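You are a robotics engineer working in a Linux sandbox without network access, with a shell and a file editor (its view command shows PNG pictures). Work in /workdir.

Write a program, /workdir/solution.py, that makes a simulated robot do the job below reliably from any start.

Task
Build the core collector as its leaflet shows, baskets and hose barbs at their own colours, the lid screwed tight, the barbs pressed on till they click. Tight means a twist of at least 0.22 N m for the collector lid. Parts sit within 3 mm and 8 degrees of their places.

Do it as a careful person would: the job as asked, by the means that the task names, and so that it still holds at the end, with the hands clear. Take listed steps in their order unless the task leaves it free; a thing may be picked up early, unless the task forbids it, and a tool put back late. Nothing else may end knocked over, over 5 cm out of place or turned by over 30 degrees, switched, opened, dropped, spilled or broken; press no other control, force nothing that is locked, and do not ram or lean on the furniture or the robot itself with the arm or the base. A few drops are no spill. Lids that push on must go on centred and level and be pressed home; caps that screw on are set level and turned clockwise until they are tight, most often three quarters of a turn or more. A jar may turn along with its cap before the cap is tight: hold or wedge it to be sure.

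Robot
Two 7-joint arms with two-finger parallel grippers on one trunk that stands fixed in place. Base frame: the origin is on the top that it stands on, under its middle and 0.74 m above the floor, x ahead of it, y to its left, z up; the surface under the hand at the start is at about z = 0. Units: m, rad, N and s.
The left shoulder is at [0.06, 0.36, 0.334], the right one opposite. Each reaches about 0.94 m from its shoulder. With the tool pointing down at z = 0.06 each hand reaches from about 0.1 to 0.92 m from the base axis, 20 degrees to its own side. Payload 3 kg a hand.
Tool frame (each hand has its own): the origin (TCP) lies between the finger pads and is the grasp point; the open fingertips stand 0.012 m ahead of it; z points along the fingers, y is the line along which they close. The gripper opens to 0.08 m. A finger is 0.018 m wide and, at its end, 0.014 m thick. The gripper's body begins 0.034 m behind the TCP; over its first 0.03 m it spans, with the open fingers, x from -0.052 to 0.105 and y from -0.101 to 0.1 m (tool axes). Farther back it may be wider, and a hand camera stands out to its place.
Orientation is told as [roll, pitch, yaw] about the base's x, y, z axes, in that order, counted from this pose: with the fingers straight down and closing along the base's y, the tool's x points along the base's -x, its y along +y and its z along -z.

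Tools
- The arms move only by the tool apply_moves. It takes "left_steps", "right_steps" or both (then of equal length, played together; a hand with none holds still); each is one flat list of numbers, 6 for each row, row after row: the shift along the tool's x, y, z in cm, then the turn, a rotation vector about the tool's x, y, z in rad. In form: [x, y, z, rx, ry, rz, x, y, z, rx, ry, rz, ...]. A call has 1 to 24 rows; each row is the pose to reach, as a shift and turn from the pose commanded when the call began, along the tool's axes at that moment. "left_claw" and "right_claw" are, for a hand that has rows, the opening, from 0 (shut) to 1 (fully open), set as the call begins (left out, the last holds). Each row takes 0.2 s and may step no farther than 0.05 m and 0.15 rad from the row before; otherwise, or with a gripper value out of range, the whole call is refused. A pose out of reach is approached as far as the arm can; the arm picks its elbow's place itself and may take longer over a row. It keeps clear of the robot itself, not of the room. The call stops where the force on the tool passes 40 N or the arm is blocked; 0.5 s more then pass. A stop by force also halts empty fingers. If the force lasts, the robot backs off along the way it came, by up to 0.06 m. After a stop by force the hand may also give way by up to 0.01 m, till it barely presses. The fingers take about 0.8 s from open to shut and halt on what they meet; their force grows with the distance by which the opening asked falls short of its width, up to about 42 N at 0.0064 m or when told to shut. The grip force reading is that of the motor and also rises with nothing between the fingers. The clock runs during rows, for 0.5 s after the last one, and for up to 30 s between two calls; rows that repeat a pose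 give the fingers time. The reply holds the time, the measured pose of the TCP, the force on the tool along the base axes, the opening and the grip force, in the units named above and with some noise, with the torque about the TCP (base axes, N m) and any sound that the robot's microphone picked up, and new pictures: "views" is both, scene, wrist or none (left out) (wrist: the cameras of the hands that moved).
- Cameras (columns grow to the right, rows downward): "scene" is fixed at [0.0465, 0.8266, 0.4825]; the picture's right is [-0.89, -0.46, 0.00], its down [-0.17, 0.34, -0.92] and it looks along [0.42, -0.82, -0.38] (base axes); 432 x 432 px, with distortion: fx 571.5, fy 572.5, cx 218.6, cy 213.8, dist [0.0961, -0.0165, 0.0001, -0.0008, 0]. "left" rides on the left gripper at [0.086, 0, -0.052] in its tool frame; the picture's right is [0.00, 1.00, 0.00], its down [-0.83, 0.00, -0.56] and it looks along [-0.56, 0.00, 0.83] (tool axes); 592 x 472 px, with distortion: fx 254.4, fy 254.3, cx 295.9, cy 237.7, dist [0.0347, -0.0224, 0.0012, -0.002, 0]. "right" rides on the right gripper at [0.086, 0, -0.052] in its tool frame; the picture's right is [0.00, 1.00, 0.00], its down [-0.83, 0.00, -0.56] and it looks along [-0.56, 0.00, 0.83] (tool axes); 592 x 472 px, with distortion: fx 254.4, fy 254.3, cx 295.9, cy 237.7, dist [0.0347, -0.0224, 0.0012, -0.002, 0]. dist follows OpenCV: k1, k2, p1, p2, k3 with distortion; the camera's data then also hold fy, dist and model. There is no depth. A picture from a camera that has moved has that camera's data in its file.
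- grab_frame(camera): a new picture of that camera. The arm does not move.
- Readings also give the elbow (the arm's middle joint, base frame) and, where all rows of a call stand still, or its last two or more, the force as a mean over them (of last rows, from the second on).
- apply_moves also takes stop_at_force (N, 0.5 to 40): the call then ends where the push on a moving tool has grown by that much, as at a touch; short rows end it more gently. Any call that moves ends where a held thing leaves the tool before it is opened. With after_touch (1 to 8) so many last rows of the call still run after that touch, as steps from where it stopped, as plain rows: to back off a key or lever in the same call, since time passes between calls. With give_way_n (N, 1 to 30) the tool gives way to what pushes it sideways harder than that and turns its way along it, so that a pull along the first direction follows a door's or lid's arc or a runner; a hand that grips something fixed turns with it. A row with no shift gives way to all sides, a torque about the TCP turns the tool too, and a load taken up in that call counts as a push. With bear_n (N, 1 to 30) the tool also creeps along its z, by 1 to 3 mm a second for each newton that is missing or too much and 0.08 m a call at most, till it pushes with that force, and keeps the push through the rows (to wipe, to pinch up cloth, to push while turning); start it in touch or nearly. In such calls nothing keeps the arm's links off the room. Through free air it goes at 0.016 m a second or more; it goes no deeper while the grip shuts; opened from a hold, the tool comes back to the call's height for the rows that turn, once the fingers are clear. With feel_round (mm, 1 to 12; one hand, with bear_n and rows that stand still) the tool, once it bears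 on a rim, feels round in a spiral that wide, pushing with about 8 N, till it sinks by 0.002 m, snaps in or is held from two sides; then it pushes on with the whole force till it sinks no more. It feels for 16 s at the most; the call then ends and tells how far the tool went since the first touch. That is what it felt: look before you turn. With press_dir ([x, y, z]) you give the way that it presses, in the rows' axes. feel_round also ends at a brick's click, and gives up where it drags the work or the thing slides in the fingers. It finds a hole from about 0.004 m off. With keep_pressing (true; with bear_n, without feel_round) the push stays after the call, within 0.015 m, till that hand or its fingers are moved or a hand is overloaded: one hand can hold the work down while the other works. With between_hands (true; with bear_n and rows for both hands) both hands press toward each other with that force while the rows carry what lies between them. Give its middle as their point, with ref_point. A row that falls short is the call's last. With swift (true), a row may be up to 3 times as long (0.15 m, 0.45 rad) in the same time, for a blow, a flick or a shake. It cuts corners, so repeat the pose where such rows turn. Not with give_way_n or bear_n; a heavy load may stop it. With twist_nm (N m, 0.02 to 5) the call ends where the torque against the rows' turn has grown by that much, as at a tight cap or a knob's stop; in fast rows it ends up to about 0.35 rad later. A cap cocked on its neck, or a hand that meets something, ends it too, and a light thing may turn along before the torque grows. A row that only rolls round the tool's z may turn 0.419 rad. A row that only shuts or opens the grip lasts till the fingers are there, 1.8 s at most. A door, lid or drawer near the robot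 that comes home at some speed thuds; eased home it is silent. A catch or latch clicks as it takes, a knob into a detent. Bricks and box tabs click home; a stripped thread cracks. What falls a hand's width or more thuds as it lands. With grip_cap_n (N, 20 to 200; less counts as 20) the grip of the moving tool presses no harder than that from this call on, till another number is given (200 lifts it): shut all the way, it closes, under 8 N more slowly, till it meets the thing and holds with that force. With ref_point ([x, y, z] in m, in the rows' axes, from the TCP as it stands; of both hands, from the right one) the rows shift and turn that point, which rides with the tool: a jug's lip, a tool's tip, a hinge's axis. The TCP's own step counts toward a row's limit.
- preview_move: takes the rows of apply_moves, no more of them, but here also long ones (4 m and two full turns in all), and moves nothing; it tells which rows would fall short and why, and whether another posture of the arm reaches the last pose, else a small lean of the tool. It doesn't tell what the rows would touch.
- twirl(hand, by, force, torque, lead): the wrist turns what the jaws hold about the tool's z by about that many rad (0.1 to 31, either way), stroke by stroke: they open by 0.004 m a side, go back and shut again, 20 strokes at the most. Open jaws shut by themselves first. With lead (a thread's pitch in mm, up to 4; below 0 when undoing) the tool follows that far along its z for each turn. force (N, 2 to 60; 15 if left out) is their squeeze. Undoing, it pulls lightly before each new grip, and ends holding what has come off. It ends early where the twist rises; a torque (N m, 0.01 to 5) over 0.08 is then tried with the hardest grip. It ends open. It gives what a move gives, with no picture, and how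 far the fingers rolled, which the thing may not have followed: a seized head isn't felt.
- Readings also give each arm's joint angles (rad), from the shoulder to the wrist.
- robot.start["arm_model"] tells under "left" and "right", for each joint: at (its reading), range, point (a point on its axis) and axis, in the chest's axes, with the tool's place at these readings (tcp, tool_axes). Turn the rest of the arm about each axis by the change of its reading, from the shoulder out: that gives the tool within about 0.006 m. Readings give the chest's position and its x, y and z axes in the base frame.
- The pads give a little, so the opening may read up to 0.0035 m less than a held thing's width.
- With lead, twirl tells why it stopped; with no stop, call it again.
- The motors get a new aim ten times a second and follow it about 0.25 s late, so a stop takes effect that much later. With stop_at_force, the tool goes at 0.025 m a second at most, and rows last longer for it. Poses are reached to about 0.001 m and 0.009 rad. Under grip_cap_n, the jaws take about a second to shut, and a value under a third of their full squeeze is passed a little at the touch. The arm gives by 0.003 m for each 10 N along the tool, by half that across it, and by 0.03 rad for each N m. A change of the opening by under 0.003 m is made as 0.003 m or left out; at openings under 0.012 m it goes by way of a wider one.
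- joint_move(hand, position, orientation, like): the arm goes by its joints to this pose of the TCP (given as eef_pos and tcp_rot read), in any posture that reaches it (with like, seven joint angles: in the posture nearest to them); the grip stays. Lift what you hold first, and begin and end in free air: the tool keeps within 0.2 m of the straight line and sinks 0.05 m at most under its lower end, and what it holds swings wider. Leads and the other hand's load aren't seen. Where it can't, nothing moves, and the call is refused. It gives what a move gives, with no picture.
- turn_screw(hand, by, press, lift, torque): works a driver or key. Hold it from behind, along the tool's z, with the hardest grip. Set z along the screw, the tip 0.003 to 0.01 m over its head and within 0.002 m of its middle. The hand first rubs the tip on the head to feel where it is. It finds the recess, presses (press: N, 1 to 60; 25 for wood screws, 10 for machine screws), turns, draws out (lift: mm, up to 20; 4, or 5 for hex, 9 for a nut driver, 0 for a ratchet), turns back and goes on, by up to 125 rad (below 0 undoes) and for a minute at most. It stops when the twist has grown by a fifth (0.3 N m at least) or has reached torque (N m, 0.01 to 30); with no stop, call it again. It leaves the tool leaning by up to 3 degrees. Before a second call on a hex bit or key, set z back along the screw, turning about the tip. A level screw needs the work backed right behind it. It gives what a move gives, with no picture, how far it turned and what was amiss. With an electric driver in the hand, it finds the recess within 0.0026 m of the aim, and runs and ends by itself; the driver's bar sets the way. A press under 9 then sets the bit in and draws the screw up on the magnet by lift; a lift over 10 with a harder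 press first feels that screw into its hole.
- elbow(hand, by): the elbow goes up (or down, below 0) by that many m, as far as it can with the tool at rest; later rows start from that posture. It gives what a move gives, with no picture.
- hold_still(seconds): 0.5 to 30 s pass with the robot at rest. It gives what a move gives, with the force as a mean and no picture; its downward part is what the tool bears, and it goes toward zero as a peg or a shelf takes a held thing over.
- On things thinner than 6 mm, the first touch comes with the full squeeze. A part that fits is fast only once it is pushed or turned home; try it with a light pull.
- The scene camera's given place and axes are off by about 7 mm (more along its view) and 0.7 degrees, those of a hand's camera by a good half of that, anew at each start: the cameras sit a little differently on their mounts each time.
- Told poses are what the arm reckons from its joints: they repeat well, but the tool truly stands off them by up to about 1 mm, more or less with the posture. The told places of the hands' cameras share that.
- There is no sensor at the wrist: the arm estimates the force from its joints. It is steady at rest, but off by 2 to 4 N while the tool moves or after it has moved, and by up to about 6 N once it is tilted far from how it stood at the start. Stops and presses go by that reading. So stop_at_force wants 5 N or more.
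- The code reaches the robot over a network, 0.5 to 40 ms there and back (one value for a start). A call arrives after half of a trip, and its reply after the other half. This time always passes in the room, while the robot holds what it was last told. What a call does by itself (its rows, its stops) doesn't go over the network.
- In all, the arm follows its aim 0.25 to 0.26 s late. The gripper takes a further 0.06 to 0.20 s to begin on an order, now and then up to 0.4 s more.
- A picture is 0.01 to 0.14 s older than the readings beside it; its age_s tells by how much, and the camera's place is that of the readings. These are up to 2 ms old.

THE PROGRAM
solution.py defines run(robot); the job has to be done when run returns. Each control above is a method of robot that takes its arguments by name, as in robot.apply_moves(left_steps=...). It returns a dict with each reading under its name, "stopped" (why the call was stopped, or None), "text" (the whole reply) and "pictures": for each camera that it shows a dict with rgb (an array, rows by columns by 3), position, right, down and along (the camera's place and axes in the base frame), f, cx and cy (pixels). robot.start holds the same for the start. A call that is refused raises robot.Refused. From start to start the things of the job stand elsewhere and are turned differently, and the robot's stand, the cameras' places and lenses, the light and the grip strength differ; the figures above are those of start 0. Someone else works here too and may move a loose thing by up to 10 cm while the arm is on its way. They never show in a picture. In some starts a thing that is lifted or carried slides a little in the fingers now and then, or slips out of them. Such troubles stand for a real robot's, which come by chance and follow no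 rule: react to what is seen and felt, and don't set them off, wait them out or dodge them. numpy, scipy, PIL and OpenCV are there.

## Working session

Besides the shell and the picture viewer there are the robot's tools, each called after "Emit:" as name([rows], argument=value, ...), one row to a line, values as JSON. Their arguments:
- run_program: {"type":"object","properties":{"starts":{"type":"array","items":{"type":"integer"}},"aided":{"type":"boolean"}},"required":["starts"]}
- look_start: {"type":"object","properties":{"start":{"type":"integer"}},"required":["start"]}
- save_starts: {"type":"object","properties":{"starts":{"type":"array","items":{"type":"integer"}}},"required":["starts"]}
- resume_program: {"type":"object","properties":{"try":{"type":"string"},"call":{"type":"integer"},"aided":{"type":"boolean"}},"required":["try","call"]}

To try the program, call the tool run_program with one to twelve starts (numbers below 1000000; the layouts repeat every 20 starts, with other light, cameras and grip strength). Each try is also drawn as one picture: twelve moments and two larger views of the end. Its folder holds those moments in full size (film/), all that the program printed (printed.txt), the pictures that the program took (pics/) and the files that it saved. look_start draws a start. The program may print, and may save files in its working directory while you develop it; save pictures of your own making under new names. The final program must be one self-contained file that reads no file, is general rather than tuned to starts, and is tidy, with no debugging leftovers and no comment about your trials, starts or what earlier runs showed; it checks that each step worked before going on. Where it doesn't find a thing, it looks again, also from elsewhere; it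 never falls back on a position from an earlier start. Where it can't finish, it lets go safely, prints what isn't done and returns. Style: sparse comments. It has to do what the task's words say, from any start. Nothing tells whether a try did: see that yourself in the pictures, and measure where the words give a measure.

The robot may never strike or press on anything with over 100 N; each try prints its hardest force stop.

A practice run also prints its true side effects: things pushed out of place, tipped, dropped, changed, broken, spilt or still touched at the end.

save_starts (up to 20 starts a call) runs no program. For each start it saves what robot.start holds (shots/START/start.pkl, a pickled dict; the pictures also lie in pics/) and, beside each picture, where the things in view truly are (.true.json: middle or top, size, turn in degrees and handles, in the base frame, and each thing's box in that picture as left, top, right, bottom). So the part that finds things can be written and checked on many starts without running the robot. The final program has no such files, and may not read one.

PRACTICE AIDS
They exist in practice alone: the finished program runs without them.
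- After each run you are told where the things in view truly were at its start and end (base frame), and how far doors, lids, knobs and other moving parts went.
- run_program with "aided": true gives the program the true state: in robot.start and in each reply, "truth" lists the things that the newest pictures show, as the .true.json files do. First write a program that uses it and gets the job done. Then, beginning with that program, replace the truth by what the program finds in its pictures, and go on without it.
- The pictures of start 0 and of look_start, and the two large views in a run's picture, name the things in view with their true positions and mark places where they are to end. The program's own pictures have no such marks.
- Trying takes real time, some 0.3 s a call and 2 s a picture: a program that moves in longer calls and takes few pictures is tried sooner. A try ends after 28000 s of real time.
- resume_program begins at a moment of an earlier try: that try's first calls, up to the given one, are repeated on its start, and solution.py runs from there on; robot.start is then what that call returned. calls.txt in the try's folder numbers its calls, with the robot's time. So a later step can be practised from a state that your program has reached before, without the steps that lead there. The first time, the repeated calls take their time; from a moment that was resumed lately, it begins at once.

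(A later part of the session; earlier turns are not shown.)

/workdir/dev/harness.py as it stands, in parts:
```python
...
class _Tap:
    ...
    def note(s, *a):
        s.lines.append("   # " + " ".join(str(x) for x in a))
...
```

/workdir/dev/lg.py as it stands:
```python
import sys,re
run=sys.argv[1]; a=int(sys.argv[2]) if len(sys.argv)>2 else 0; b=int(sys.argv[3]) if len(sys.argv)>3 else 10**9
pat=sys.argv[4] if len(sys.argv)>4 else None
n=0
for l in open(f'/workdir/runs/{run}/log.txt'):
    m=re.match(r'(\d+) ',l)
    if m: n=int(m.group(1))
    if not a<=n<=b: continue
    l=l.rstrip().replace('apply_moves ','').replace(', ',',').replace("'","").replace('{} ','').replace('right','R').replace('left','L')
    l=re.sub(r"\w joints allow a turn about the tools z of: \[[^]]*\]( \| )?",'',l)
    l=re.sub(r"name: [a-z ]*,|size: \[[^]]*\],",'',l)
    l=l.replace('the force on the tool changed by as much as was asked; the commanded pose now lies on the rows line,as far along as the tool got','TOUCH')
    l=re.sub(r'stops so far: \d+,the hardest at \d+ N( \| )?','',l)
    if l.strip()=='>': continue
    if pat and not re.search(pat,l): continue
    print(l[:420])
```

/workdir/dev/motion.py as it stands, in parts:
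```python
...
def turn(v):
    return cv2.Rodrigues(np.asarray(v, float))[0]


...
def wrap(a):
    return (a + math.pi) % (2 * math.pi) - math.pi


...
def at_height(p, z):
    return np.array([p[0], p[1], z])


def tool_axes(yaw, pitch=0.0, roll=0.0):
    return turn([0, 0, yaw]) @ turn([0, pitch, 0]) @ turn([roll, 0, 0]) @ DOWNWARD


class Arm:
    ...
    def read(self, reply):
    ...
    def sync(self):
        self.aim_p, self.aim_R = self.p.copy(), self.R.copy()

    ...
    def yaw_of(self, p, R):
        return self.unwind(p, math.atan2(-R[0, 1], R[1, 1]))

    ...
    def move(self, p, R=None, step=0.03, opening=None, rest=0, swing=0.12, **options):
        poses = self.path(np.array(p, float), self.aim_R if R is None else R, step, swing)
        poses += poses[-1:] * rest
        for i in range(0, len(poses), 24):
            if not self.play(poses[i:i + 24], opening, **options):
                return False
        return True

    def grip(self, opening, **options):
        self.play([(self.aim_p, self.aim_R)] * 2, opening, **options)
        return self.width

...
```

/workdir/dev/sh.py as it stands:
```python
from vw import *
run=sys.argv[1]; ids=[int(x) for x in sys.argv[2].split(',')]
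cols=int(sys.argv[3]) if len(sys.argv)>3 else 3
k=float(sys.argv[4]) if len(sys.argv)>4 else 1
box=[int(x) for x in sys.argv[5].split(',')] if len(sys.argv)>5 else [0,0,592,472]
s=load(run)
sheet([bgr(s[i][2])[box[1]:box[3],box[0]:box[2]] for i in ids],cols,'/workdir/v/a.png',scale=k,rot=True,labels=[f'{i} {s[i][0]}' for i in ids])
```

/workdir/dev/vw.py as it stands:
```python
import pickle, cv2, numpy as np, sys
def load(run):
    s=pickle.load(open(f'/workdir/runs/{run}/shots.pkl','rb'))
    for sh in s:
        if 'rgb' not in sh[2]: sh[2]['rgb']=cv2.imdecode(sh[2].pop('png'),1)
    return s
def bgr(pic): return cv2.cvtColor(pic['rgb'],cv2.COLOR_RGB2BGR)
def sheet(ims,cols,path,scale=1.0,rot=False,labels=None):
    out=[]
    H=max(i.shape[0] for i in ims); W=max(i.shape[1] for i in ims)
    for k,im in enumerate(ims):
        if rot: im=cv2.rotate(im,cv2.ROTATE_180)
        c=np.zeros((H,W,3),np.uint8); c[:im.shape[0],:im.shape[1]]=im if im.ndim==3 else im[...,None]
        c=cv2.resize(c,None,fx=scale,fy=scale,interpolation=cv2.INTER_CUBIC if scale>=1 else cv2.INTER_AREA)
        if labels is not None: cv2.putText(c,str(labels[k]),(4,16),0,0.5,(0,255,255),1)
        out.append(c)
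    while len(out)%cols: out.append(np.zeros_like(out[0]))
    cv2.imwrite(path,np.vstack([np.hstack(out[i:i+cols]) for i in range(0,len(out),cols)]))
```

Emit:
resume_program(try="006_start3", call=128, aided=true)

```text
start 3: the program ran to its end; ended at 191 s after 73 calls; force stops 1, the hardest at 40 N; side effects: none; picture: runs/007_start3/film.png
truly, at the start (base frame, m): sieve disc middle [0.259, 0.178, 0.019], turned -66.0 degrees; basket carousel middle [0.415, 0.215, 0.02], turned -55.0 degrees; red core basket middle [0.39, -0.02, 0.031], turned -90.0 degrees; orange core basket middle [0.39, 0.1, 0.031], turned -90.0 degrees; yellow core basket middle [0.433, -0.105, 0.031], turned 97.0 degrees; green core basket middle [0.39, 0.06, 0.031], turned -90.0 degrees; blue core basket middle [0.39, -0.06, 0.031], turned -90.0 degrees; purple core basket middle [0.39, 0.02, 0.031], turned -90.0 degrees; seal ring middle [0.27, -0.168, 0.012], turned -102.0 degrees; collector lid middle [0.425, -0.205, 0.035], turned -90.0 degrees; vacuum hose barb middle [0.45, 0.03, 0.025], turned -90.0 degrees; probe hose barb middle [0.45, -0.03, 0.025], turned -90.0 degrees; core collector leaflet middle [0.62, 0.0, 0.133], turned -90.0 degrees; grey sorting bin middle [0.6, -0.395, 0.028], turned -90.0 degrees; yellow sorting bin middle [0.6, 0.395, 0.028], turned -90.0 degrees; teal sorting bin middle [0.6, -0.55, 0.028], turned -90.0 degrees
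truly, at the end (base frame, m): sieve disc middle [0.269, -0.003, 0.031], turned -75.0 degrees; basket carousel middle [0.268, -0.003, 0.054], turned -89.0 degrees; red core basket middle [0.269, -0.038, 0.047], turned 14.0 degrees; orange core basket middle [0.3, -0.02, 0.047], turned -115.0 degrees; yellow core basket middle [0.299, 0.016, 0.047], turned 125.0 degrees; green core basket middle [0.267, 0.033, 0.047], turned -1.0 degrees; blue core basket middle [0.237, 0.015, 0.047], turned -120.0 degrees; purple core basket middle [0.237, -0.02, 0.047], turned -61.0 degrees; seal ring middle [0.267, -0.003, 0.052], turned -101.0 degrees; collector lid middle [0.425, -0.205, 0.035], turned -90.0 degrees; vacuum hose barb middle [0.45, 0.03, 0.025], turned -90.0 degrees; probe hose barb middle [0.45, -0.03, 0.025], turned -90.0 degrees; collector cup middle [0.268, -0.003, 0.038], turned -89.0 degrees; core collector board middle [0.345, 0.0, 0.009], turned -90.0 degrees; core collector leaflet middle [0.62, 0.0, 0.133], turned -90.0 degrees; blue sorting bin middle [0.6, 0.55, 0.028], turned -90.0 degrees
```

```bash
cd /workdir && python3 dev/lg.py 007_start3 0 200 'stop|#|>|claw: 0.0|claw: 0.2|picture.*ring' | cut -c1-230; cd dev; python3 sh.py 007_start3 23,25,26,27,29,30,31,34 4 0.8
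```

```text
   # blue core basket {centre: [0.39,-0.06,0.031],yaw: -90.0,tilt: 0,foot_top_z: [0.008,0.054]}
11 t132.3 R rows2 {R_claw: 0.0} p[0.3898,-0.0598,0.0491] r[-0.002,-0.003,1.573] F[1.0,-0.3,-1.5] M[-0.12,0.01,0.11] w0.016 g40.1 q[0.4,0.3,0.3,2.5,-0.4,0.3,-0.6]
   # blue core basket {centre: [0.39,-0.06,0.031],yaw: -90.0,tilt: 0,foot_top_z: [0.008,0.054]}
   # blue core basket {centre: [0.39,-0.06,0.112],yaw: -90.0,tilt: 0,foot_top_z: [0.089,0.135]}
   # blue core basket {centre: [0.239,0.018,0.076],yaw: -120.0,tilt: 0,foot_top_z: [0.053,0.099]}
   # blue core basket {centre: [0.239,0.018,0.072],yaw: -120.0,tilt: 0,foot_top_z: [0.049,0.095]}
20 t142.8 R rows21 {stop_at_force: 6} p[0.2381,0.0174,0.0664] r[0.0,-0.002,1.051] F[0.3,-1.8,0.4] M[0.15,0.18,0.12] w0.016 g40.2 q[0.6,0.3,0.5,2.6,-0.4,0.3,0.4]
      > stopped in row 19 (R hand): TOUCH
   # blue core basket {centre: [0.239,0.017,0.048],yaw: -120.0,tilt: 0,foot_top_z: [0.025,0.071]}
   # blue core basket {centre: [0.237,0.017,0.047],yaw: -120.0,tilt: 0,foot_top_z: [0.024,0.07]}
   # green core basket {centre: [0.39,0.06,0.031],yaw: -90.0,tilt: 0,foot_top_z: [0.008,0.054]}
33 t152.9 R rows2 {R_claw: 0.0} p[0.3898,0.0592,0.0494] r[0.0,0.002,1.565] F[-0.5,0.2,1.3] M[0.22,0.04,0.09] w0.016 g39.8 q[0.5,0.5,0.4,2.2,-0.5,0.5,-0.3]
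   # green core basket {centre: [0.39,0.06,0.031],yaw: -90.0,tilt: 0,foot_top_z: [0.008,0.054]}
   # green core basket {centre: [0.39,0.061,0.112],yaw: -90.0,tilt: 0,foot_top_z: [0.089,0.135]}
   # green core basket {centre: [0.267,0.034,0.077],yaw: 0.0,tilt: 0,foot_top_z: [0.053,0.1]}
   # green core basket {centre: [0.268,0.033,0.072],yaw: 0.0,tilt: 0,foot_top_z: [0.049,0.096]}
42 t165.0 R rows21 {stop_at_force: 6} p[0.2675,0.0344,0.0667] r[0.002,0.003,3.138] F[0.3,1.5,0.0] M[0.01,0.1,0.24] w0.016 g40.4 q[0.3,0.4,0.7,2.5,-0.7,0.4,-1.6]
      > stopped in row 19 (R hand): TOUCH
   # green core basket {centre: [0.267,0.034,0.048],yaw: 0.0,tilt: 0,foot_top_z: [0.025,0.071]}
   # green core basket {centre: [0.267,0.033,0.047],yaw: -1.0,tilt: 0,foot_top_z: [0.024,0.07]}
48 picture 22 R hover seal ring
50 picture 23 R hover seal ring
52 picture 24 R near seal ring
   # seal ring {centre: [0.27,-0.168,0.012],yaw: -102.0,tilt: 0,foot_top_z: [0.008,0.016]}
54 picture 25 R at seal ring
55 t177.1 R rows2 {R_claw: 0.0} p[0.3329,-0.1679,0.0229] r[0.005,0.0,1.576] F[0.4,-0.1,-1.4] M[0.11,-0.04,0.06] w0.0044 g39.7 q[0.1,0.3,0.3,2.8,-1.0,0.1,-0.2]
56 picture 26 R grip seal ring
   # seal ring {centre: [0.271,-0.169,0.012],yaw: -101.0,tilt: 0,foot_top_z: [0.008,0.016]}
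58 picture 27 R held seal ring
   # seal ring {centre: [0.272,-0.169,0.119],yaw: -101.0,tilt: 0,foot_top_z: [0.115,0.123]}
60 picture 28 R over seal ring
   # seal ring {centre: [0.268,-0.003,0.119],yaw: -101.0,tilt: 0,foot_top_z: [0.115,0.123]}
62 picture 29 R over seal ring
   # seal ring {centre: [0.269,-0.004,0.068],yaw: -101.0,tilt: 0,foot_top_z: [0.064,0.073]}
   # collector cup {centre: [0.268,-0.003,0.038],yaw: -89.0,tilt: 0,foot_top_z: [0.008,0.068]}
64 picture 30 R over seal ring
   # seal ring {centre: [0.267,-0.003,0.063],yaw: -101.0,tilt: 0,foot_top_z: [0.059,0.067]}
65 t186.1 R rows19 {stop_at_force: 6} p[0.3284,-0.0021,0.0689] r[0.005,0.0,1.576] F[-2.3,-1.1,2.3] M[0.05,-0.16,-0.12] w0.0044 g39.7 q[0.0,0.4,0.8,2.5,-0.7,0.4,-0.1]
      > stopped in row 8 (R hand): TOUCH
66 picture 31 R in seal ring
   # seal ring {centre: [0.267,-0.003,0.058],yaw: -101.0,tilt: 0,foot_top_z: [0.054,0.063]}
67 t187.3 R rows2 {R_claw: 0.225} p[0.3283,-0.0021,0.0689] r[0.005,0.0,1.576] F[-1.5,0.2,0.0] M[0.07,-0.13,-0.12] w0.0182 g0.0 q[0.0,0.4,0.8,2.5,-0.7,0.4,-0.1]
68 picture 32 R let seal ring
   # seal ring {centre: [0.267,-0.003,0.052],yaw: -101.0,tilt: 9,foot_top_z: [0.036,0.067]}
70 picture 33 R done seal ring
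   # seal ring {centre: [0.267,-0.003,0.052],yaw: -101.0,tilt: 9,foot_top_z: [0.036,0.067]}
71 picture 34 scene done seal ring
73 picture 35 R done seal ring
   # seal ring {centre: [0.267,-0.003,0.052],yaw: -101.0,tilt: 9,foot_top_z: [0.036,0.067]}
   # collector cup {centre: [0.268,-0.003,0.038],yaw: -89.0,tilt: 0,foot_top_z: [0.008,0.068]}
```

View /workdir/v/a.png

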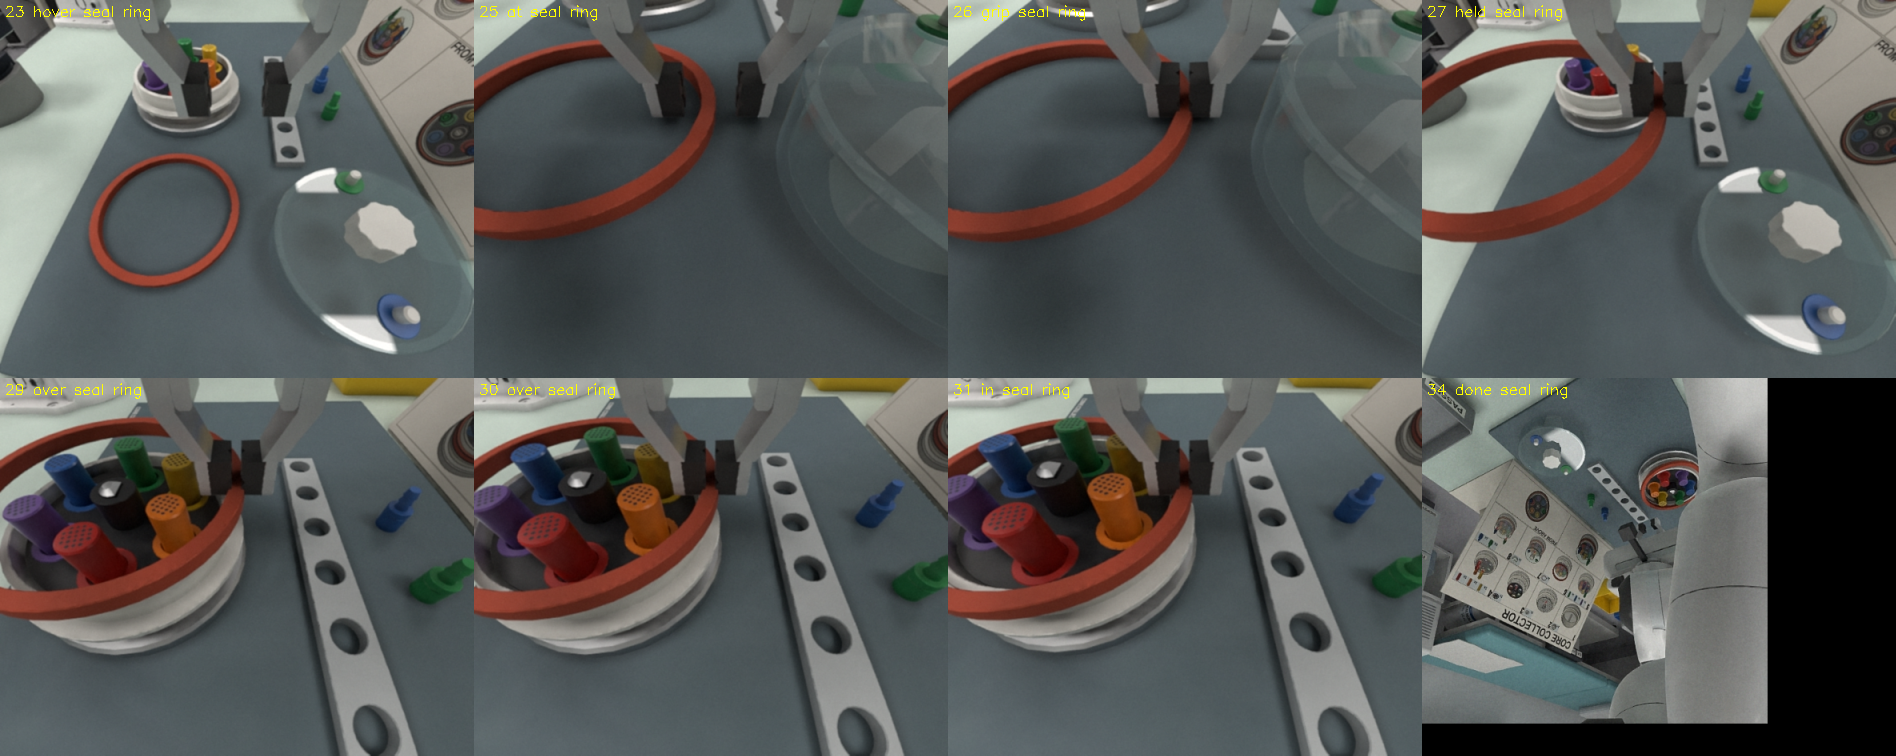

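```bash
cd /workdir && sed -n '1,3p;188,196p' runs/007_start3/calls.txt; cat > dev/e7.py <<'EOF'


def run(robot):
    L, R = Arm(robot, "left"), Arm(robot, "right")
    T = robot.T
    def snap(a, tag):
        robot.tag = tag
        robot.grab_frame(camera=a.side)
    def C(n): return np.array(T[n]["centre"])
    def tell(n): robot.note(n, T[n])
    a = R
    snap(a, "x"); robot.grab_frame(camera="scene")
    cup = C("collector cup")
    def pick(n, z, yaw, opening, hover=0.13, off=np.zeros(3), **k):
        for _ in range(2):
            a.move(at_height(C(n) + off, hover), tool_axes(yaw), opening=opening, rest=1); snap(a, "hover " + n)
        a.move(at_height(C(n) + off, z + 0.03), step=0.02, rest=1); snap(a, "near " + n); tell(n)
        a.move(at_height(C(n) + off, z), step=0.008, rest=1); snap(a, "at " + n)
        a.grip(0, **k); snap(a, "grip " + n); tell(n)
        a.move(at_height(a.aim_p, hover), step=0.02, rest=1); snap(a, "held " + n); tell(n)
    def down(z, f=8, step=0.0015, **k):
        return a.move(at_height(a.aim_p, z), step=step, stop_at_force=f, **k)
    n = "seal ring"
    a.move(a.aim_p + [0.0012, 0, 0], rest=1); snap(a, "over " + n); tell(n)
    down(0.055, 6, 0.001); snap(a, "in " + n); tell(n)
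    a.grip(0.012); snap(a, "let " + n); tell(n)
    a.move(at_height(a.aim_p, 0.14), step=0.015, rest=1); snap(a, "done " + n); tell(n)
    a.move(at_height(cup, 0.14), rest=1); snap(a, "done " + n); tell(n); tell("collector cup")
    n = "collector lid"
    pick(n, 0.055, math.pi / 2, 0.06, hover=0.15)
    d = a.p - C(n)
    a.move(at_height(cup + d, 0.15), rest=1); snap(a, "over " + n); tell(n)
    a.move(at_height(a.aim_p + cup - C(n), 0.115), step=0.01, rest=1); snap(a, "over " + n); tell(n); tell("collector cup")
    a.move(at_height(a.aim_p + cup - C(n), 0.108), step=0.01, rest=1); snap(a, "over " + n); tell(n)
    down(0.08, 6, 0.001); snap(a, "in " + n); tell(n); tell("collector cup"); tell("seal ring")
    r = robot.twirl(hand="right", by=12.0, force=20, torque=0.3, lead=2.0)
    a.read(r); a.sync()
    snap(a, "twirled"); tell(n); tell("collector cup"); tell("seal ring")
    a.move(at_height(a.aim_p, 0.17), step=0.015, rest=1); snap(a, "done " + n); tell(n)
EOF
cat dev/motion.py dev/e7.py dev/harness.py > solution.py
```

```text
1 0.8 s apply_moves
2 1.5 s apply_moves
3 3.8 s apply_moves
188 181.3 s grab_frame
189 183.0 s apply_moves
190 183.1 s grab_frame
191 184.0 s apply_moves
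192 184.0 s grab_frame
193 186.1 s apply_moves
194 186.2 s grab_frame
195 187.3 s apply_moves
196 187.4 s grab_frame
```

Emit:
resume_program(try="007_start3", call=191, aided=true)

```text
start 3: the program ran to its end; ended at 264 s after 36 calls; force stops 0; side effects: none; picture: runs/008_start3/film.png
truly, at the start (base frame, m): sieve disc middle [0.259, 0.178, 0.019], turned -66.0 degrees; basket carousel middle [0.415, 0.215, 0.02], turned -55.0 degrees; red core basket middle [0.39, -0.02, 0.031], turned -90.0 degrees; orange core basket middle [0.39, 0.1, 0.031], turned -90.0 degrees; yellow core basket middle [0.433, -0.105, 0.031], turned 97.0 degrees; green core basket middle [0.39, 0.06, 0.031], turned -90.0 degrees; blue core basket middle [0.39, -0.06, 0.031], turned -90.0 degrees; purple core basket middle [0.39, 0.02, 0.031], turned -90.0 degrees; seal ring middle [0.27, -0.168, 0.012], turned -102.0 degrees; collector lid middle [0.425, -0.205, 0.035], turned -90.0 degrees; vacuum hose barb middle [0.45, 0.03, 0.025], turned -90.0 degrees; probe hose barb middle [0.45, -0.03, 0.025], turned -90.0 degrees; core collector leaflet middle [0.62, 0.0, 0.133], turned -90.0 degrees; grey sorting bin middle [0.6, -0.395, 0.028], turned -90.0 degrees; yellow sorting bin middle [0.6, 0.395, 0.028], turned -90.0 degrees; teal sorting bin middle [0.6, -0.55, 0.028], turned -90.0 degrees
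truly, at the end (base frame, m): sieve disc middle [0.267, -0.004, 0.031], turned -78.0 degrees; basket carousel middle [0.267, -0.004, 0.054], turned -92.0 degrees; red core basket middle [0.266, -0.039, 0.047], turned 11.0 degrees; orange core basket middle [0.297, -0.022, 0.047], turned -118.0 degrees; yellow core basket middle [0.298, 0.013, 0.047], turned 122.0 degrees; green core basket middle [0.268, 0.032, 0.047], turned -3.0 degrees; blue core basket middle [0.236, 0.014, 0.047], turned -122.0 degrees; purple core basket middle [0.235, -0.021, 0.047], turned -64.0 degrees; seal ring middle [0.267, -0.005, 0.042], turned -104.0 degrees; collector lid middle [0.267, -0.004, 0.073], turned 10.0 degrees; vacuum hose barb middle [0.45, 0.03, 0.025], turned -90.0 degrees; probe hose barb middle [0.45, -0.03, 0.025], turned -90.0 degrees; collector cup middle [0.267, -0.004, 0.038], turned -92.0 degrees; core collector board middle [0.345, 0.0, 0.009], turned -90.0 degrees; core collector leaflet middle [0.62, 0.0, 0.133], turned -90.0 degrees; blue sorting bin middle [0.6, 0.55, 0.028], turned -90.0 degrees
```

```bash
cd /workdir && python3 dev/lg.py 008_start3 0 200 'stop|#|>|claw: 0.0|twirl|picture' | cut -c1-430; grep twirl -A1 runs/008_start3/log.txt | head; cd dev; python3 sh.py 008_start3 3,5,6,9,10,12,15,18 4 0.8
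```

```text
1 picture 0 R x
2 picture 1 scene x
4 picture 2 R over seal ring
   # seal ring {centre: [0.268,-0.003,0.063],yaw: -101.0,tilt: 0,foot_top_z: [0.059,0.067]}
5 t187.6 R rows19 {stop_at_force: 6} p[0.3295,-0.002,0.0664] r[0.005,0.0,1.576] F[-2.4,0.0,3.5] M[-0.04,-0.19,0.01] w0.0044 g39.9 q[0.0,0.4,0.8,2.5,-0.7,0.4,-0.1]
      > stopped in row 10 (R hand): TOUCH
6 picture 3 R in seal ring
   # seal ring {centre: [0.268,-0.003,0.056],yaw: -101.0,tilt: 0,foot_top_z: [0.051,0.06]}
8 picture 4 R let seal ring
   # seal ring {centre: [0.269,-0.003,0.042],yaw: -101.0,tilt: 0,foot_top_z: [0.038,0.046]}
10 picture 5 R done seal ring
   # seal ring {centre: [0.269,-0.003,0.042],yaw: -101.0,tilt: 0,foot_top_z: [0.038,0.046]}
12 picture 6 R done seal ring
   # seal ring {centre: [0.269,-0.003,0.042],yaw: -101.0,tilt: 0,foot_top_z: [0.038,0.046]}
   # collector cup {centre: [0.268,-0.003,0.038],yaw: -89.0,tilt: 0,foot_top_z: [0.008,0.068]}
14 picture 7 R hover collector lid
16 picture 8 R hover collector lid
18 picture 9 R near collector lid
   # collector lid {centre: [0.425,-0.205,0.035],yaw: -90.0,tilt: 0,foot_top_z: [0.008,0.062]}
20 picture 10 R at collector lid
21 t200.1 R rows2 {R_claw: 0.0} p[0.4245,-0.2052,0.055] r[0.0,0.002,1.566] F[-4.3,-2.6,5.2] M[0.24,-0.14,-0.01] w0.034 g39.4 q[-0.3,0.3,0.5,2.7,-0.6,0.3,-0.7]
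22 picture 11 R grip collector lid
   # collector lid {centre: [0.425,-0.205,0.035],yaw: -90.0,tilt: 0,foot_top_z: [0.008,0.062]}
24 picture 12 R held collector lid
   # collector lid {centre: [0.424,-0.205,0.131],yaw: -90.0,tilt: 0,foot_top_z: [0.104,0.158]}
26 picture 13 R over collector lid
   # collector lid {centre: [0.267,-0.002,0.13],yaw: -90.0,tilt: 0,foot_top_z: [0.103,0.157]}
28 picture 14 R over collector lid
   # collector lid {centre: [0.269,-0.003,0.095],yaw: -90.0,tilt: 0,foot_top_z: [0.068,0.122]}
   # collector cup {centre: [0.268,-0.003,0.038],yaw: -89.0,tilt: 0,foot_top_z: [0.008,0.068]}
30 picture 15 R over collector lid
   # collector lid {centre: [0.268,-0.003,0.088],yaw: -90.0,tilt: 0,foot_top_z: [0.061,0.115]}
31 t210.0 R rows24 {stop_at_force: 6} p[0.2676,-0.0031,0.0973] r[0.003,0.005,1.566] F[1.0,-0.2,-4.6] M[0.4,0.44,0.17] w0.034 g40.3 q[-1.0,-0.2,2.1,2.7,0.5,0.4,-0.9]
      > stopped in row 12 (R hand): TOUCH
32 picture 16 R in collector lid
   # collector lid {centre: [0.268,-0.003,0.078],yaw: -90.0,tilt: 0,foot_top_z: [0.051,0.105]}
   # collector cup {centre: [0.268,-0.003,0.038],yaw: -89.0,tilt: 0,foot_top_z: [0.008,0.068]}
   # seal ring {centre: [0.268,-0.003,0.042],yaw: -101.0,tilt: 0,foot_top_z: [0.038,0.046]}
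33 t261.5 twirl R rows0 {hand: R,by: 12.0,force: 20,torque: 0.3,lead: 2.0} p[0.2666,-0.0041,0.0948] r[-0.002,0.002,0.751] F[0.5,-0.7,-0.5] M[0.15,0.05,0.06] w0.0519 g0.1 q[-0.8,-0.4,2.0,2.6,0.9,0.5,-0.3]
      > fingers rolled: 11.257 | strokes: 6 | stopped: the twist at the wrist rose to the torque asked for
34 picture 17 R twirled
   # collector lid {centre: [0.267,-0.004,0.073],yaw: 10.0,tilt: 0,foot_top_z: [0.046,0.1]}
   # collector cup {centre: [0.267,-0.004,0.038],yaw: -92.0,tilt: 0,foot_top_z: [0.008,0.068]}
   # seal ring {centre: [0.267,-0.005,0.042],yaw: -104.0,tilt: 0,foot_top_z: [0.038,0.046]}
36 picture 18 R done collector lid
   # collector lid {centre: [0.267,-0.004,0.073],yaw: 10.0,tilt: 0,foot_top_z: [0.046,0.1]}
33 t261.5 twirl right rows0 {'hand': 'right', 'by': 12.0, 'force': 20, 'torque': 0.3, 'lead': 2.0} p[0.2666, -0.0041, 0.0948] r[-0.002, 0.002, 0.751] F[0.5, -0.7, -0.5] M[0.15, 0.05, 0.06] w0.0519 g0.1 q[-0.8, -0.4, 2.0, 2.6, 0.9, 0.5, -0.3]
      > stops so far: 1, the hardest at 40 N | fingers rolled: 11.257 | strokes: 6 | stopped: the twist at the wrist rose to the torque asked for
34 picture 17 right twirled
   # collector lid {'name': 'collector lid', 'centre': [0.267, -0.004, 0.073], 'size': [0.129, 0.129, 0.054], 'yaw': 10.0, 'tilt': 0, 'foot_top_z': [0.046, 0.1]}
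```

View /workdir/v/a.png

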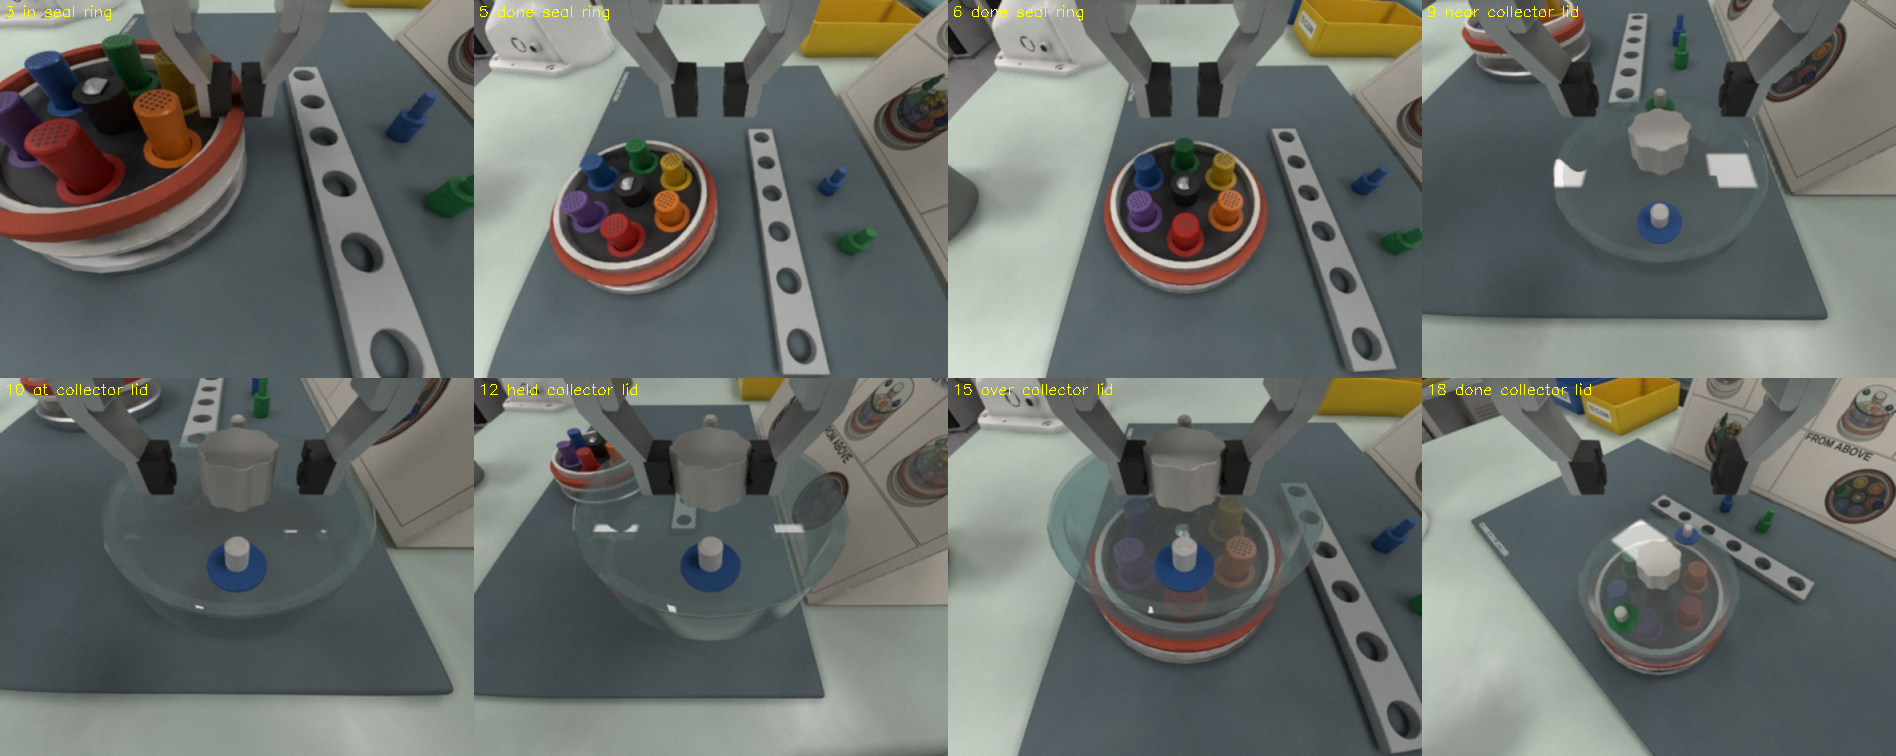

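```bash
cd /workdir; sed -n '218,226p' runs/008_start3/calls.txt; cat > dev/e8.py <<'EOF'


def run(robot):
    L, R = Arm(robot, "left"), Arm(robot, "right")
    T = robot.T
    def snap(a, tag):
        robot.tag = tag
        robot.grab_frame(camera=a.side)
    def C(n): return np.array(T[n]["centre"])
    def tell():
        l, c = T["collector lid"], T["collector cup"]
        robot.note("lid", l["centre"], l["yaw"], l["tilt"], "cup", c["centre"], c["yaw"], "hand", round(math.degrees(a.yaw_of(a.p, a.R)), 1), "F", a.force, "M", a.moment)
    a = R
    def down(z, f=8, step=0.0015, **k):
        return a.move(at_height(a.aim_p, z), step=step, stop_at_force=f, **k)
    yaw = a.yaw_of(a.p, a.R)
    a.move(a.aim_p, tool_axes(yaw + 1.2), rest=1); snap(a, "x"); tell()
    a.move(a.aim_p + at_height(C("collector cup") - C("collector lid"), 0), rest=1); snap(a, "x"); tell()
    down(0.08, 6, 0.001); snap(a, "in"); tell()
    r = robot.twirl(hand="right", by=9.0, force=20, torque=0.3, lead=3.0)
    a.read(r); a.sync(); snap(a, "twirled"); tell()
    a.move(a.aim_p, tool_axes(2.8), opening=0.05, rest=1); snap(a, "back"); tell()
    a.grip(0); snap(a, "grip"); tell()
    for k in range(22):
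        a.move(a.aim_p - [0, 0, 0.003 * 0.12 / 6.28], turn([0, 0, -0.12]) @ a.aim_R, swing=0.06); snap(a, "turn"); tell()
        if abs(wrap(math.radians(T["collector cup"]["yaw"] + 90))) > 0.35: break
    a.grip(0.05); snap(a, "open"); tell()
EOF
cat dev/motion.py dev/e8.py dev/harness.py > solution.py
```

```text
218 206.1 s apply_moves
219 206.2 s grab_frame
220 207.1 s apply_moves
221 207.1 s grab_frame
222 210.0 s apply_moves
223 210.1 s grab_frame
224 261.5 s twirl
225 261.5 s grab_frame
226 263.5 s apply_moves
```

Emit:
resume_program(try="008_start3", call=220, aided=true)

```text
start 3: the program ran to its end; ended at 280 s after 58 calls; force stops 0; side effects: core lid is still touched; picture: runs/009_start3/film.png
truly, at the start (base frame, m): sieve disc middle [0.259, 0.178, 0.019], turned -66.0 degrees; basket carousel middle [0.415, 0.215, 0.02], turned -55.0 degrees; red core basket middle [0.39, -0.02, 0.031], turned -90.0 degrees; orange core basket middle [0.39, 0.1, 0.031], turned -90.0 degrees; yellow core basket middle [0.433, -0.105, 0.031], turned 97.0 degrees; green core basket middle [0.39, 0.06, 0.031], turned -90.0 degrees; blue core basket middle [0.39, -0.06, 0.031], turned -90.0 degrees; purple core basket middle [0.39, 0.02, 0.031], turned -90.0 degrees; seal ring middle [0.27, -0.168, 0.012], turned -102.0 degrees; collector lid middle [0.425, -0.205, 0.035], turned -90.0 degrees; vacuum hose barb middle [0.45, 0.03, 0.025], turned -90.0 degrees; probe hose barb middle [0.45, -0.03, 0.025], turned -90.0 degrees; core collector leaflet middle [0.62, 0.0, 0.133], turned -90.0 degrees; grey sorting bin middle [0.6, -0.395, 0.028], turned -90.0 degrees; yellow sorting bin middle [0.6, 0.395, 0.028], turned -90.0 degrees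; teal sorting bin middle [0.6, -0.55, 0.028], turned -90.0 degrees
truly, at the end (base frame, m): basket carousel middle [0.267, -0.003, 0.054], turned -89.0 degrees; red core basket middle [0.268, -0.038, 0.047], turned 14.0 degrees; orange core basket middle [0.298, -0.02, 0.047], turned -115.0 degrees; yellow core basket middle [0.297, 0.016, 0.047], turned 126.0 degrees; green core basket middle [0.266, 0.033, 0.047], turned 0.0 degrees; blue core basket middle [0.235, 0.014, 0.047], turned -119.0 degrees; purple core basket middle [0.236, -0.021, 0.047], turned -61.0 degrees; seal ring middle [0.267, -0.003, 0.042], turned -101.0 degrees; collector lid middle [0.267, -0.003, 0.076], turned 122.0 degrees; vacuum hose barb middle [0.45, 0.03, 0.025], turned -90.0 degrees; probe hose barb middle [0.45, -0.03, 0.025], turned -90.0 degrees; collector cup middle [0.267, -0.003, 0.038], turned -89.0 degrees; core collector board middle [0.345, 0.0, 0.009], turned -90.0 degrees; core collector leaflet middle [0.62, 0.0, 0.133], turned -90.0 degrees; blue sorting bin middle [0.6, 0.55, 0.028], turned -90.0 degrees
```

```bash
cd /workdir && python3 dev/lg.py 009_start3 0 200 '#|>' | cut -c1-230
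```

```text
   # lid [0.267,-0.004,0.088] -21.0 0 cup [0.268,-0.003,0.038] -89.0 hand 158.4 F [ 0.9  0.3 -2.4] M [-0.01  0.22  0.14]
   # lid [0.269,-0.002,0.088] -21.0 0 cup [0.268,-0.003,0.038] -89.0 hand 158.3 F [ 0.3 -0.1 -2.4] M [0.02 0.1  0.18]
      > stopped in row 12 (R hand): TOUCH
   # lid [0.268,-0.003,0.078] -21.0 0 cup [0.268,-0.003,0.038] -89.0 hand 158.3 F [-3.9 -4.5  3.8] M [ 0.35 -0.38  0.06]
      > fingers rolled: 9.006 | strokes: 4
   # lid [0.268,-0.003,0.076] 119.0 0 cup [0.268,-0.003,0.038] -89.0 hand 2.8 F [-0.4 -0.4 -0.1] M [ 0.   -0.12  0.16]
   # lid [0.268,-0.003,0.077] -85.0 0 cup [0.268,-0.003,0.038] -89.0 hand 160.9 F [ 1.5 -3.5  4.4] M [ 0.08  0.05 -0.01]
   # lid [0.268,-0.003,0.077] -85.0 0 cup [0.268,-0.003,0.038] -89.0 hand 160.9 F [-0.3 -0.9  3.8] M [ 0.03  0.07 -0.02]
   # lid [0.268,-0.003,0.077] -92.0 0 cup [0.268,-0.003,0.038] -89.0 hand 154.1 F [-0.1 -0.8  2.5] M [ 0.06 -0.12 -0.03]
   # lid [0.268,-0.003,0.077] -99.0 0 cup [0.268,-0.003,0.038] -89.0 hand 147.3 F [-2.1 -1.1  4.4] M [ 0.02 -0.21  0.04]
   # lid [0.268,-0.003,0.077] -105.0 0 cup [0.268,-0.003,0.038] -89.0 hand 140.4 F [-0.1 -0.4  4.4] M [0.11 0.02 0.11]
   # lid [0.268,-0.003,0.077] -113.0 0 cup [0.268,-0.003,0.038] -89.0 hand 133.3 F [ 1.5 -0.1  2.6] M [-0.08 -0.08  0.13]
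   # lid [0.268,-0.003,0.077] -119.0 0 cup [0.268,-0.003,0.038] -89.0 hand 126.6 F [2.4 4.9 0.9] M [-0.38 -0.17  0.08]
   # lid [0.268,-0.003,0.077] -127.0 0 cup [0.268,-0.003,0.038] -89.0 hand 119.5 F [1.7 3.3 0.6] M [-0.25 -0.17  0.07]
   # lid [0.268,-0.003,0.077] -134.0 0 cup [0.268,-0.003,0.038] -89.0 hand 112.5 F [2.7 2.  0.3] M [ 0.26  0.27 -0.19]
   # lid [0.268,-0.003,0.077] -141.0 0 cup [0.268,-0.003,0.038] -89.0 hand 105.6 F [-0.7 -1.1  7.1] M [0.52 0.14 0.01]
   # lid [0.268,-0.003,0.076] -148.0 0 cup [0.268,-0.003,0.038] -89.0 hand 99.0 F [2.8 3.1 0.6] M [-0.31 -0.52  0.23]
   # lid [0.268,-0.003,0.076] -155.0 0 cup [0.268,-0.003,0.038] -89.0 hand 91.7 F [-4.  -0.3  6.1] M [ 0.15 -0.42  0.08]
   # lid [0.268,-0.003,0.076] -162.0 0 cup [0.268,-0.003,0.038] -89.0 hand 85.3 F [2.1 4.3 1.2] M [-0.24 -0.7   0.05]
   # lid [0.267,-0.003,0.076] -169.0 0 cup [0.267,-0.003,0.038] -89.0 hand 78.2 F [-2.7 -0.2  9.1] M [ 0.64  0.28 -0.09]
   # lid [0.267,-0.003,0.076] -176.0 0 cup [0.267,-0.003,0.038] -89.0 hand 71.2 F [-3.7  0.8  7.9] M [0.47 0.14 0.01]
   # lid [0.267,-0.003,0.076] 177.0 0 cup [0.267,-0.003,0.038] -89.0 hand 64.4 F [-0.2 -0.1  0.6] M [ 0.    0.34 -0.02]
   # lid [0.267,-0.003,0.076] 170.0 0 cup [0.267,-0.003,0.038] -89.0 hand 57.4 F [-3.  -0.5  2.1] M [0.31 0.44 0.09]
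   # lid [0.267,-0.003,0.076] 163.0 0 cup [0.267,-0.003,0.038] -89.0 hand 50.7 F [-2.3 -1.5  5.1] M [ 0.03 -0.54  0.15]
   # lid [0.267,-0.003,0.076] 156.0 0 cup [0.267,-0.003,0.038] -89.0 hand 44.0 F [-2.7 -1.7  6.5] M [-0.24 -0.41  0.19]
   # lid [0.267,-0.003,0.076] 149.0 0 cup [0.267,-0.003,0.038] -89.0 hand 36.8 F [6.4 0.3 0.4] M [0.15 0.13 0.02]
   # lid [0.267,-0.003,0.076] 142.0 0 cup [0.267,-0.003,0.038] -89.0 hand 30.1 F [-1.7 -4.8  7.3] M [ 0.11 -0.68  0.16]
   # lid [0.267,-0.003,0.076] 135.0 0 cup [0.267,-0.003,0.038] -89.0 hand 22.9 F [ 4.8 -2.8  6.9] M [0.15 0.34 0.04]
   # lid [0.267,-0.003,0.076] 128.0 0 cup [0.267,-0.003,0.038] -89.0 hand 15.9 F [ 3.4 -1.9  4.8] M [0.18 0.73 0.12]
   # lid [0.267,-0.003,0.076] 122.0 0 cup [0.267,-0.003,0.038] -89.0 hand 9.1 F [2.9 0.4 5.3] M [0.08 0.4  0.1 ]
   # lid [0.267,-0.003,0.076] 122.0 0 cup [0.267,-0.003,0.038] -89.0 hand 9.2 F [1.3 5.5 3.3] M [-0.17 -0.16  0.05]
```

```bash
cd /workdir && python3 dev/lg.py 009_start3 5 13 | cut -c1-230; cat > dev/e8.py <<'EOF'


def run(robot):
    L, R = Arm(robot, "left"), Arm(robot, "right")
    T = robot.T
    def snap(a, tag):
        robot.tag = tag
        robot.grab_frame(camera=a.side)
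    def C(n): return np.array(T[n]["centre"])
    def tell():
        l, c = T["collector lid"], T["collector cup"]
        robot.note("lid", l["centre"], l["yaw"], l["tilt"], "cup", c["centre"], c["yaw"], "hand", round(math.degrees(a.yaw_of(a.p, a.R)), 1), a.p, a.width, "F", a.force, "M", a.moment)
    a = R
    def down(z, f=8, step=0.0015, **k):
        return a.move(at_height(a.aim_p, z), step=step, stop_at_force=f, **k)
    yaw = a.yaw_of(a.p, a.R)
    a.move(a.aim_p, tool_axes(yaw + 1.2), rest=1); snap(a, "x"); tell()
    a.move(a.aim_p + at_height(C("collector cup") - C("collector lid"), 0) * 0.5, rest=1); snap(a, "x"); tell()
    down(0.08, 6, 0.001); snap(a, "in"); tell()
    P = a.aim_p.copy()
    top = yaw + 1.2
    S = 4 * math.pi / 5
    for stroke in range(7):
        Q = a.aim_p - [0, 0, 0.003 * S / 6.28]
        ok = a.move(Q, tool_axes(top - S), swing=0.1, twist_nm=0.35); snap(a, "turn"); tell()
        if not ok: break
        a.grip(0.044)
        Q = at_height(P, Q[2] + (0.003 if stroke == 0 else 0))
        a.move(Q + [0, 0, 0.003]); a.move(Q + [0, 0, 0.003], tool_axes(top), swing=0.3); a.move(Q); snap(a, "back"); tell()
        a.grip(0)
    for k in range(10):
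        a.move(a.aim_p, turn([0, 0, -0.04]) @ a.aim_R, swing=0.02); snap(a, "turn"); tell()
    a.grip(0.044); snap(a, "open"); tell()
EOF
cat dev/motion.py dev/e8.py dev/harness.py > solution.py
```

```text
5 t214.1 R rows24 {stop_at_force: 6} p[0.268,-0.0028,0.0975] r[-0.002,0.003,2.763] F[-3.9,-4.5,3.8] M[0.35,-0.38,0.06] w0.034 g39.9 q[-1.2,-0.2,2.3,2.7,0.4,0.4,-2.0]
      > stopped in row 12 (R hand): TOUCH
6 picture 2 R in
   # lid [0.268,-0.003,0.078] -21.0 0 cup [0.268,-0.003,0.038] -89.0 hand 158.3 F [-3.9 -4.5  3.8] M [ 0.35 -0.38  0.06]
7 t246.2 twirl R rows0 {hand: R,by: 9.0,force: 20,torque: 0.3,lead: 3.0} p[0.2666,-0.0028,0.0953] r[0.002,0.0,0.049] F[-0.4,-0.4,-0.1] M[0.0,-0.12,0.16] w0.0521 g0.1 q[-0.7,-0.5,1.9,2.6,1.0,0.6,0.3]
      > fingers rolled: 9.006 | strokes: 4
8 picture 3 R twirled
   # lid [0.268,-0.003,0.076] 119.0 0 cup [0.268,-0.003,0.038] -89.0 hand 2.8 F [-0.4 -0.4 -0.1] M [ 0.   -0.12  0.16]
9 t251.6 R rows24 {R_claw: 0.625} p[0.2669,-0.0026,0.0961] r[0.0,0.002,2.808] F[1.5,-3.5,4.4] M[0.08,0.05,-0.01] w0.049 g0.2 q[-1.1,-0.2,2.3,2.7,0.4,0.4,-2.1]
10 picture 4 R back
   # lid [0.268,-0.003,0.077] -85.0 0 cup [0.268,-0.003,0.038] -89.0 hand 160.9 F [ 1.5 -3.5  4.4] M [ 0.08  0.05 -0.01]
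11 t252.8 R rows2 {R_claw: 0.0} p[0.2663,-0.0022,0.0964] r[0.0,0.002,2.808] F[-0.3,-0.9,3.8] M[0.03,0.07,-0.02] w0.0317 g40.2 q[-1.1,-0.2,2.3,2.7,0.4,0.4,-2.1]
12 picture 5 R grip
   # lid [0.268,-0.003,0.077] -85.0 0 cup [0.268,-0.003,0.038] -89.0 hand 160.9 F [-0.3 -0.9  3.8] M [ 0.03  0.07 -0.02]
13 t253.8 R rows2 p[0.2663,-0.0021,0.0963] r[0.0,0.002,2.689] F[-0.1,-0.8,2.5] M[0.06,-0.12,-0.03] w0.0317 g40.4 q[-1.1,-0.2,2.2,2.7,0.5,0.4,-2.0]
```

Emit:
resume_program(try="008_start3", call=220, aided=true)

```text
start 3: the program ran to its end; ended at 272 s after 57 calls; force stops 0; side effects: none; picture: runs/010_start3/film.png
truly, at the start (base frame, m): sieve disc middle [0.259, 0.178, 0.019], turned -66.0 degrees; basket carousel middle [0.415, 0.215, 0.02], turned -55.0 degrees; red core basket middle [0.39, -0.02, 0.031], turned -90.0 degrees; orange core basket middle [0.39, 0.1, 0.031], turned -90.0 degrees; yellow core basket middle [0.433, -0.105, 0.031], turned 97.0 degrees; green core basket middle [0.39, 0.06, 0.031], turned -90.0 degrees; blue core basket middle [0.39, -0.06, 0.031], turned -90.0 degrees; purple core basket middle [0.39, 0.02, 0.031], turned -90.0 degrees; seal ring middle [0.27, -0.168, 0.012], turned -102.0 degrees; collector lid middle [0.425, -0.205, 0.035], turned -90.0 degrees; vacuum hose barb middle [0.45, 0.03, 0.025], turned -90.0 degrees; probe hose barb middle [0.45, -0.03, 0.025], turned -90.0 degrees; core collector leaflet middle [0.62, 0.0, 0.133], turned -90.0 degrees; grey sorting bin middle [0.6, -0.395, 0.028], turned -90.0 degrees; yellow sorting bin middle [0.6, 0.395, 0.028], turned -90.0 degrees; teal sorting bin middle [0.6, -0.55, 0.028], turned -90.0 degrees
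truly, at the end (base frame, m): sieve disc middle [0.267, -0.004, 0.031], turned -92.0 degrees; basket carousel middle [0.267, -0.004, 0.054], turned -106.0 degrees; red core basket middle [0.258, -0.038, 0.047], turned -3.0 degrees; orange core basket middle [0.292, -0.029, 0.047], turned -132.0 degrees; green core basket middle [0.276, 0.031, 0.047], turned -17.0 degrees; blue core basket middle [0.242, 0.022, 0.047], turned -136.0 degrees; purple core basket middle [0.232, -0.012, 0.047], turned -78.0 degrees; seal ring middle [0.267, -0.004, 0.042], turned -118.0 degrees; collector lid middle [0.267, -0.004, 0.073], turned 134.0 degrees; vacuum hose barb middle [0.45, 0.03, 0.025], turned -90.0 degrees; probe hose barb middle [0.45, -0.03, 0.025], turned -90.0 degrees; collector cup middle [0.267, -0.004, 0.038], turned -106.0 degrees; core collector board middle [0.345, 0.0, 0.009], turned -90.0 degrees; core collector leaflet middle [0.62, 0.0, 0.133], turned -90.0 degrees; blue sorting bin middle [0.6, 0.55, 0.028], turned -90.0 degrees
```

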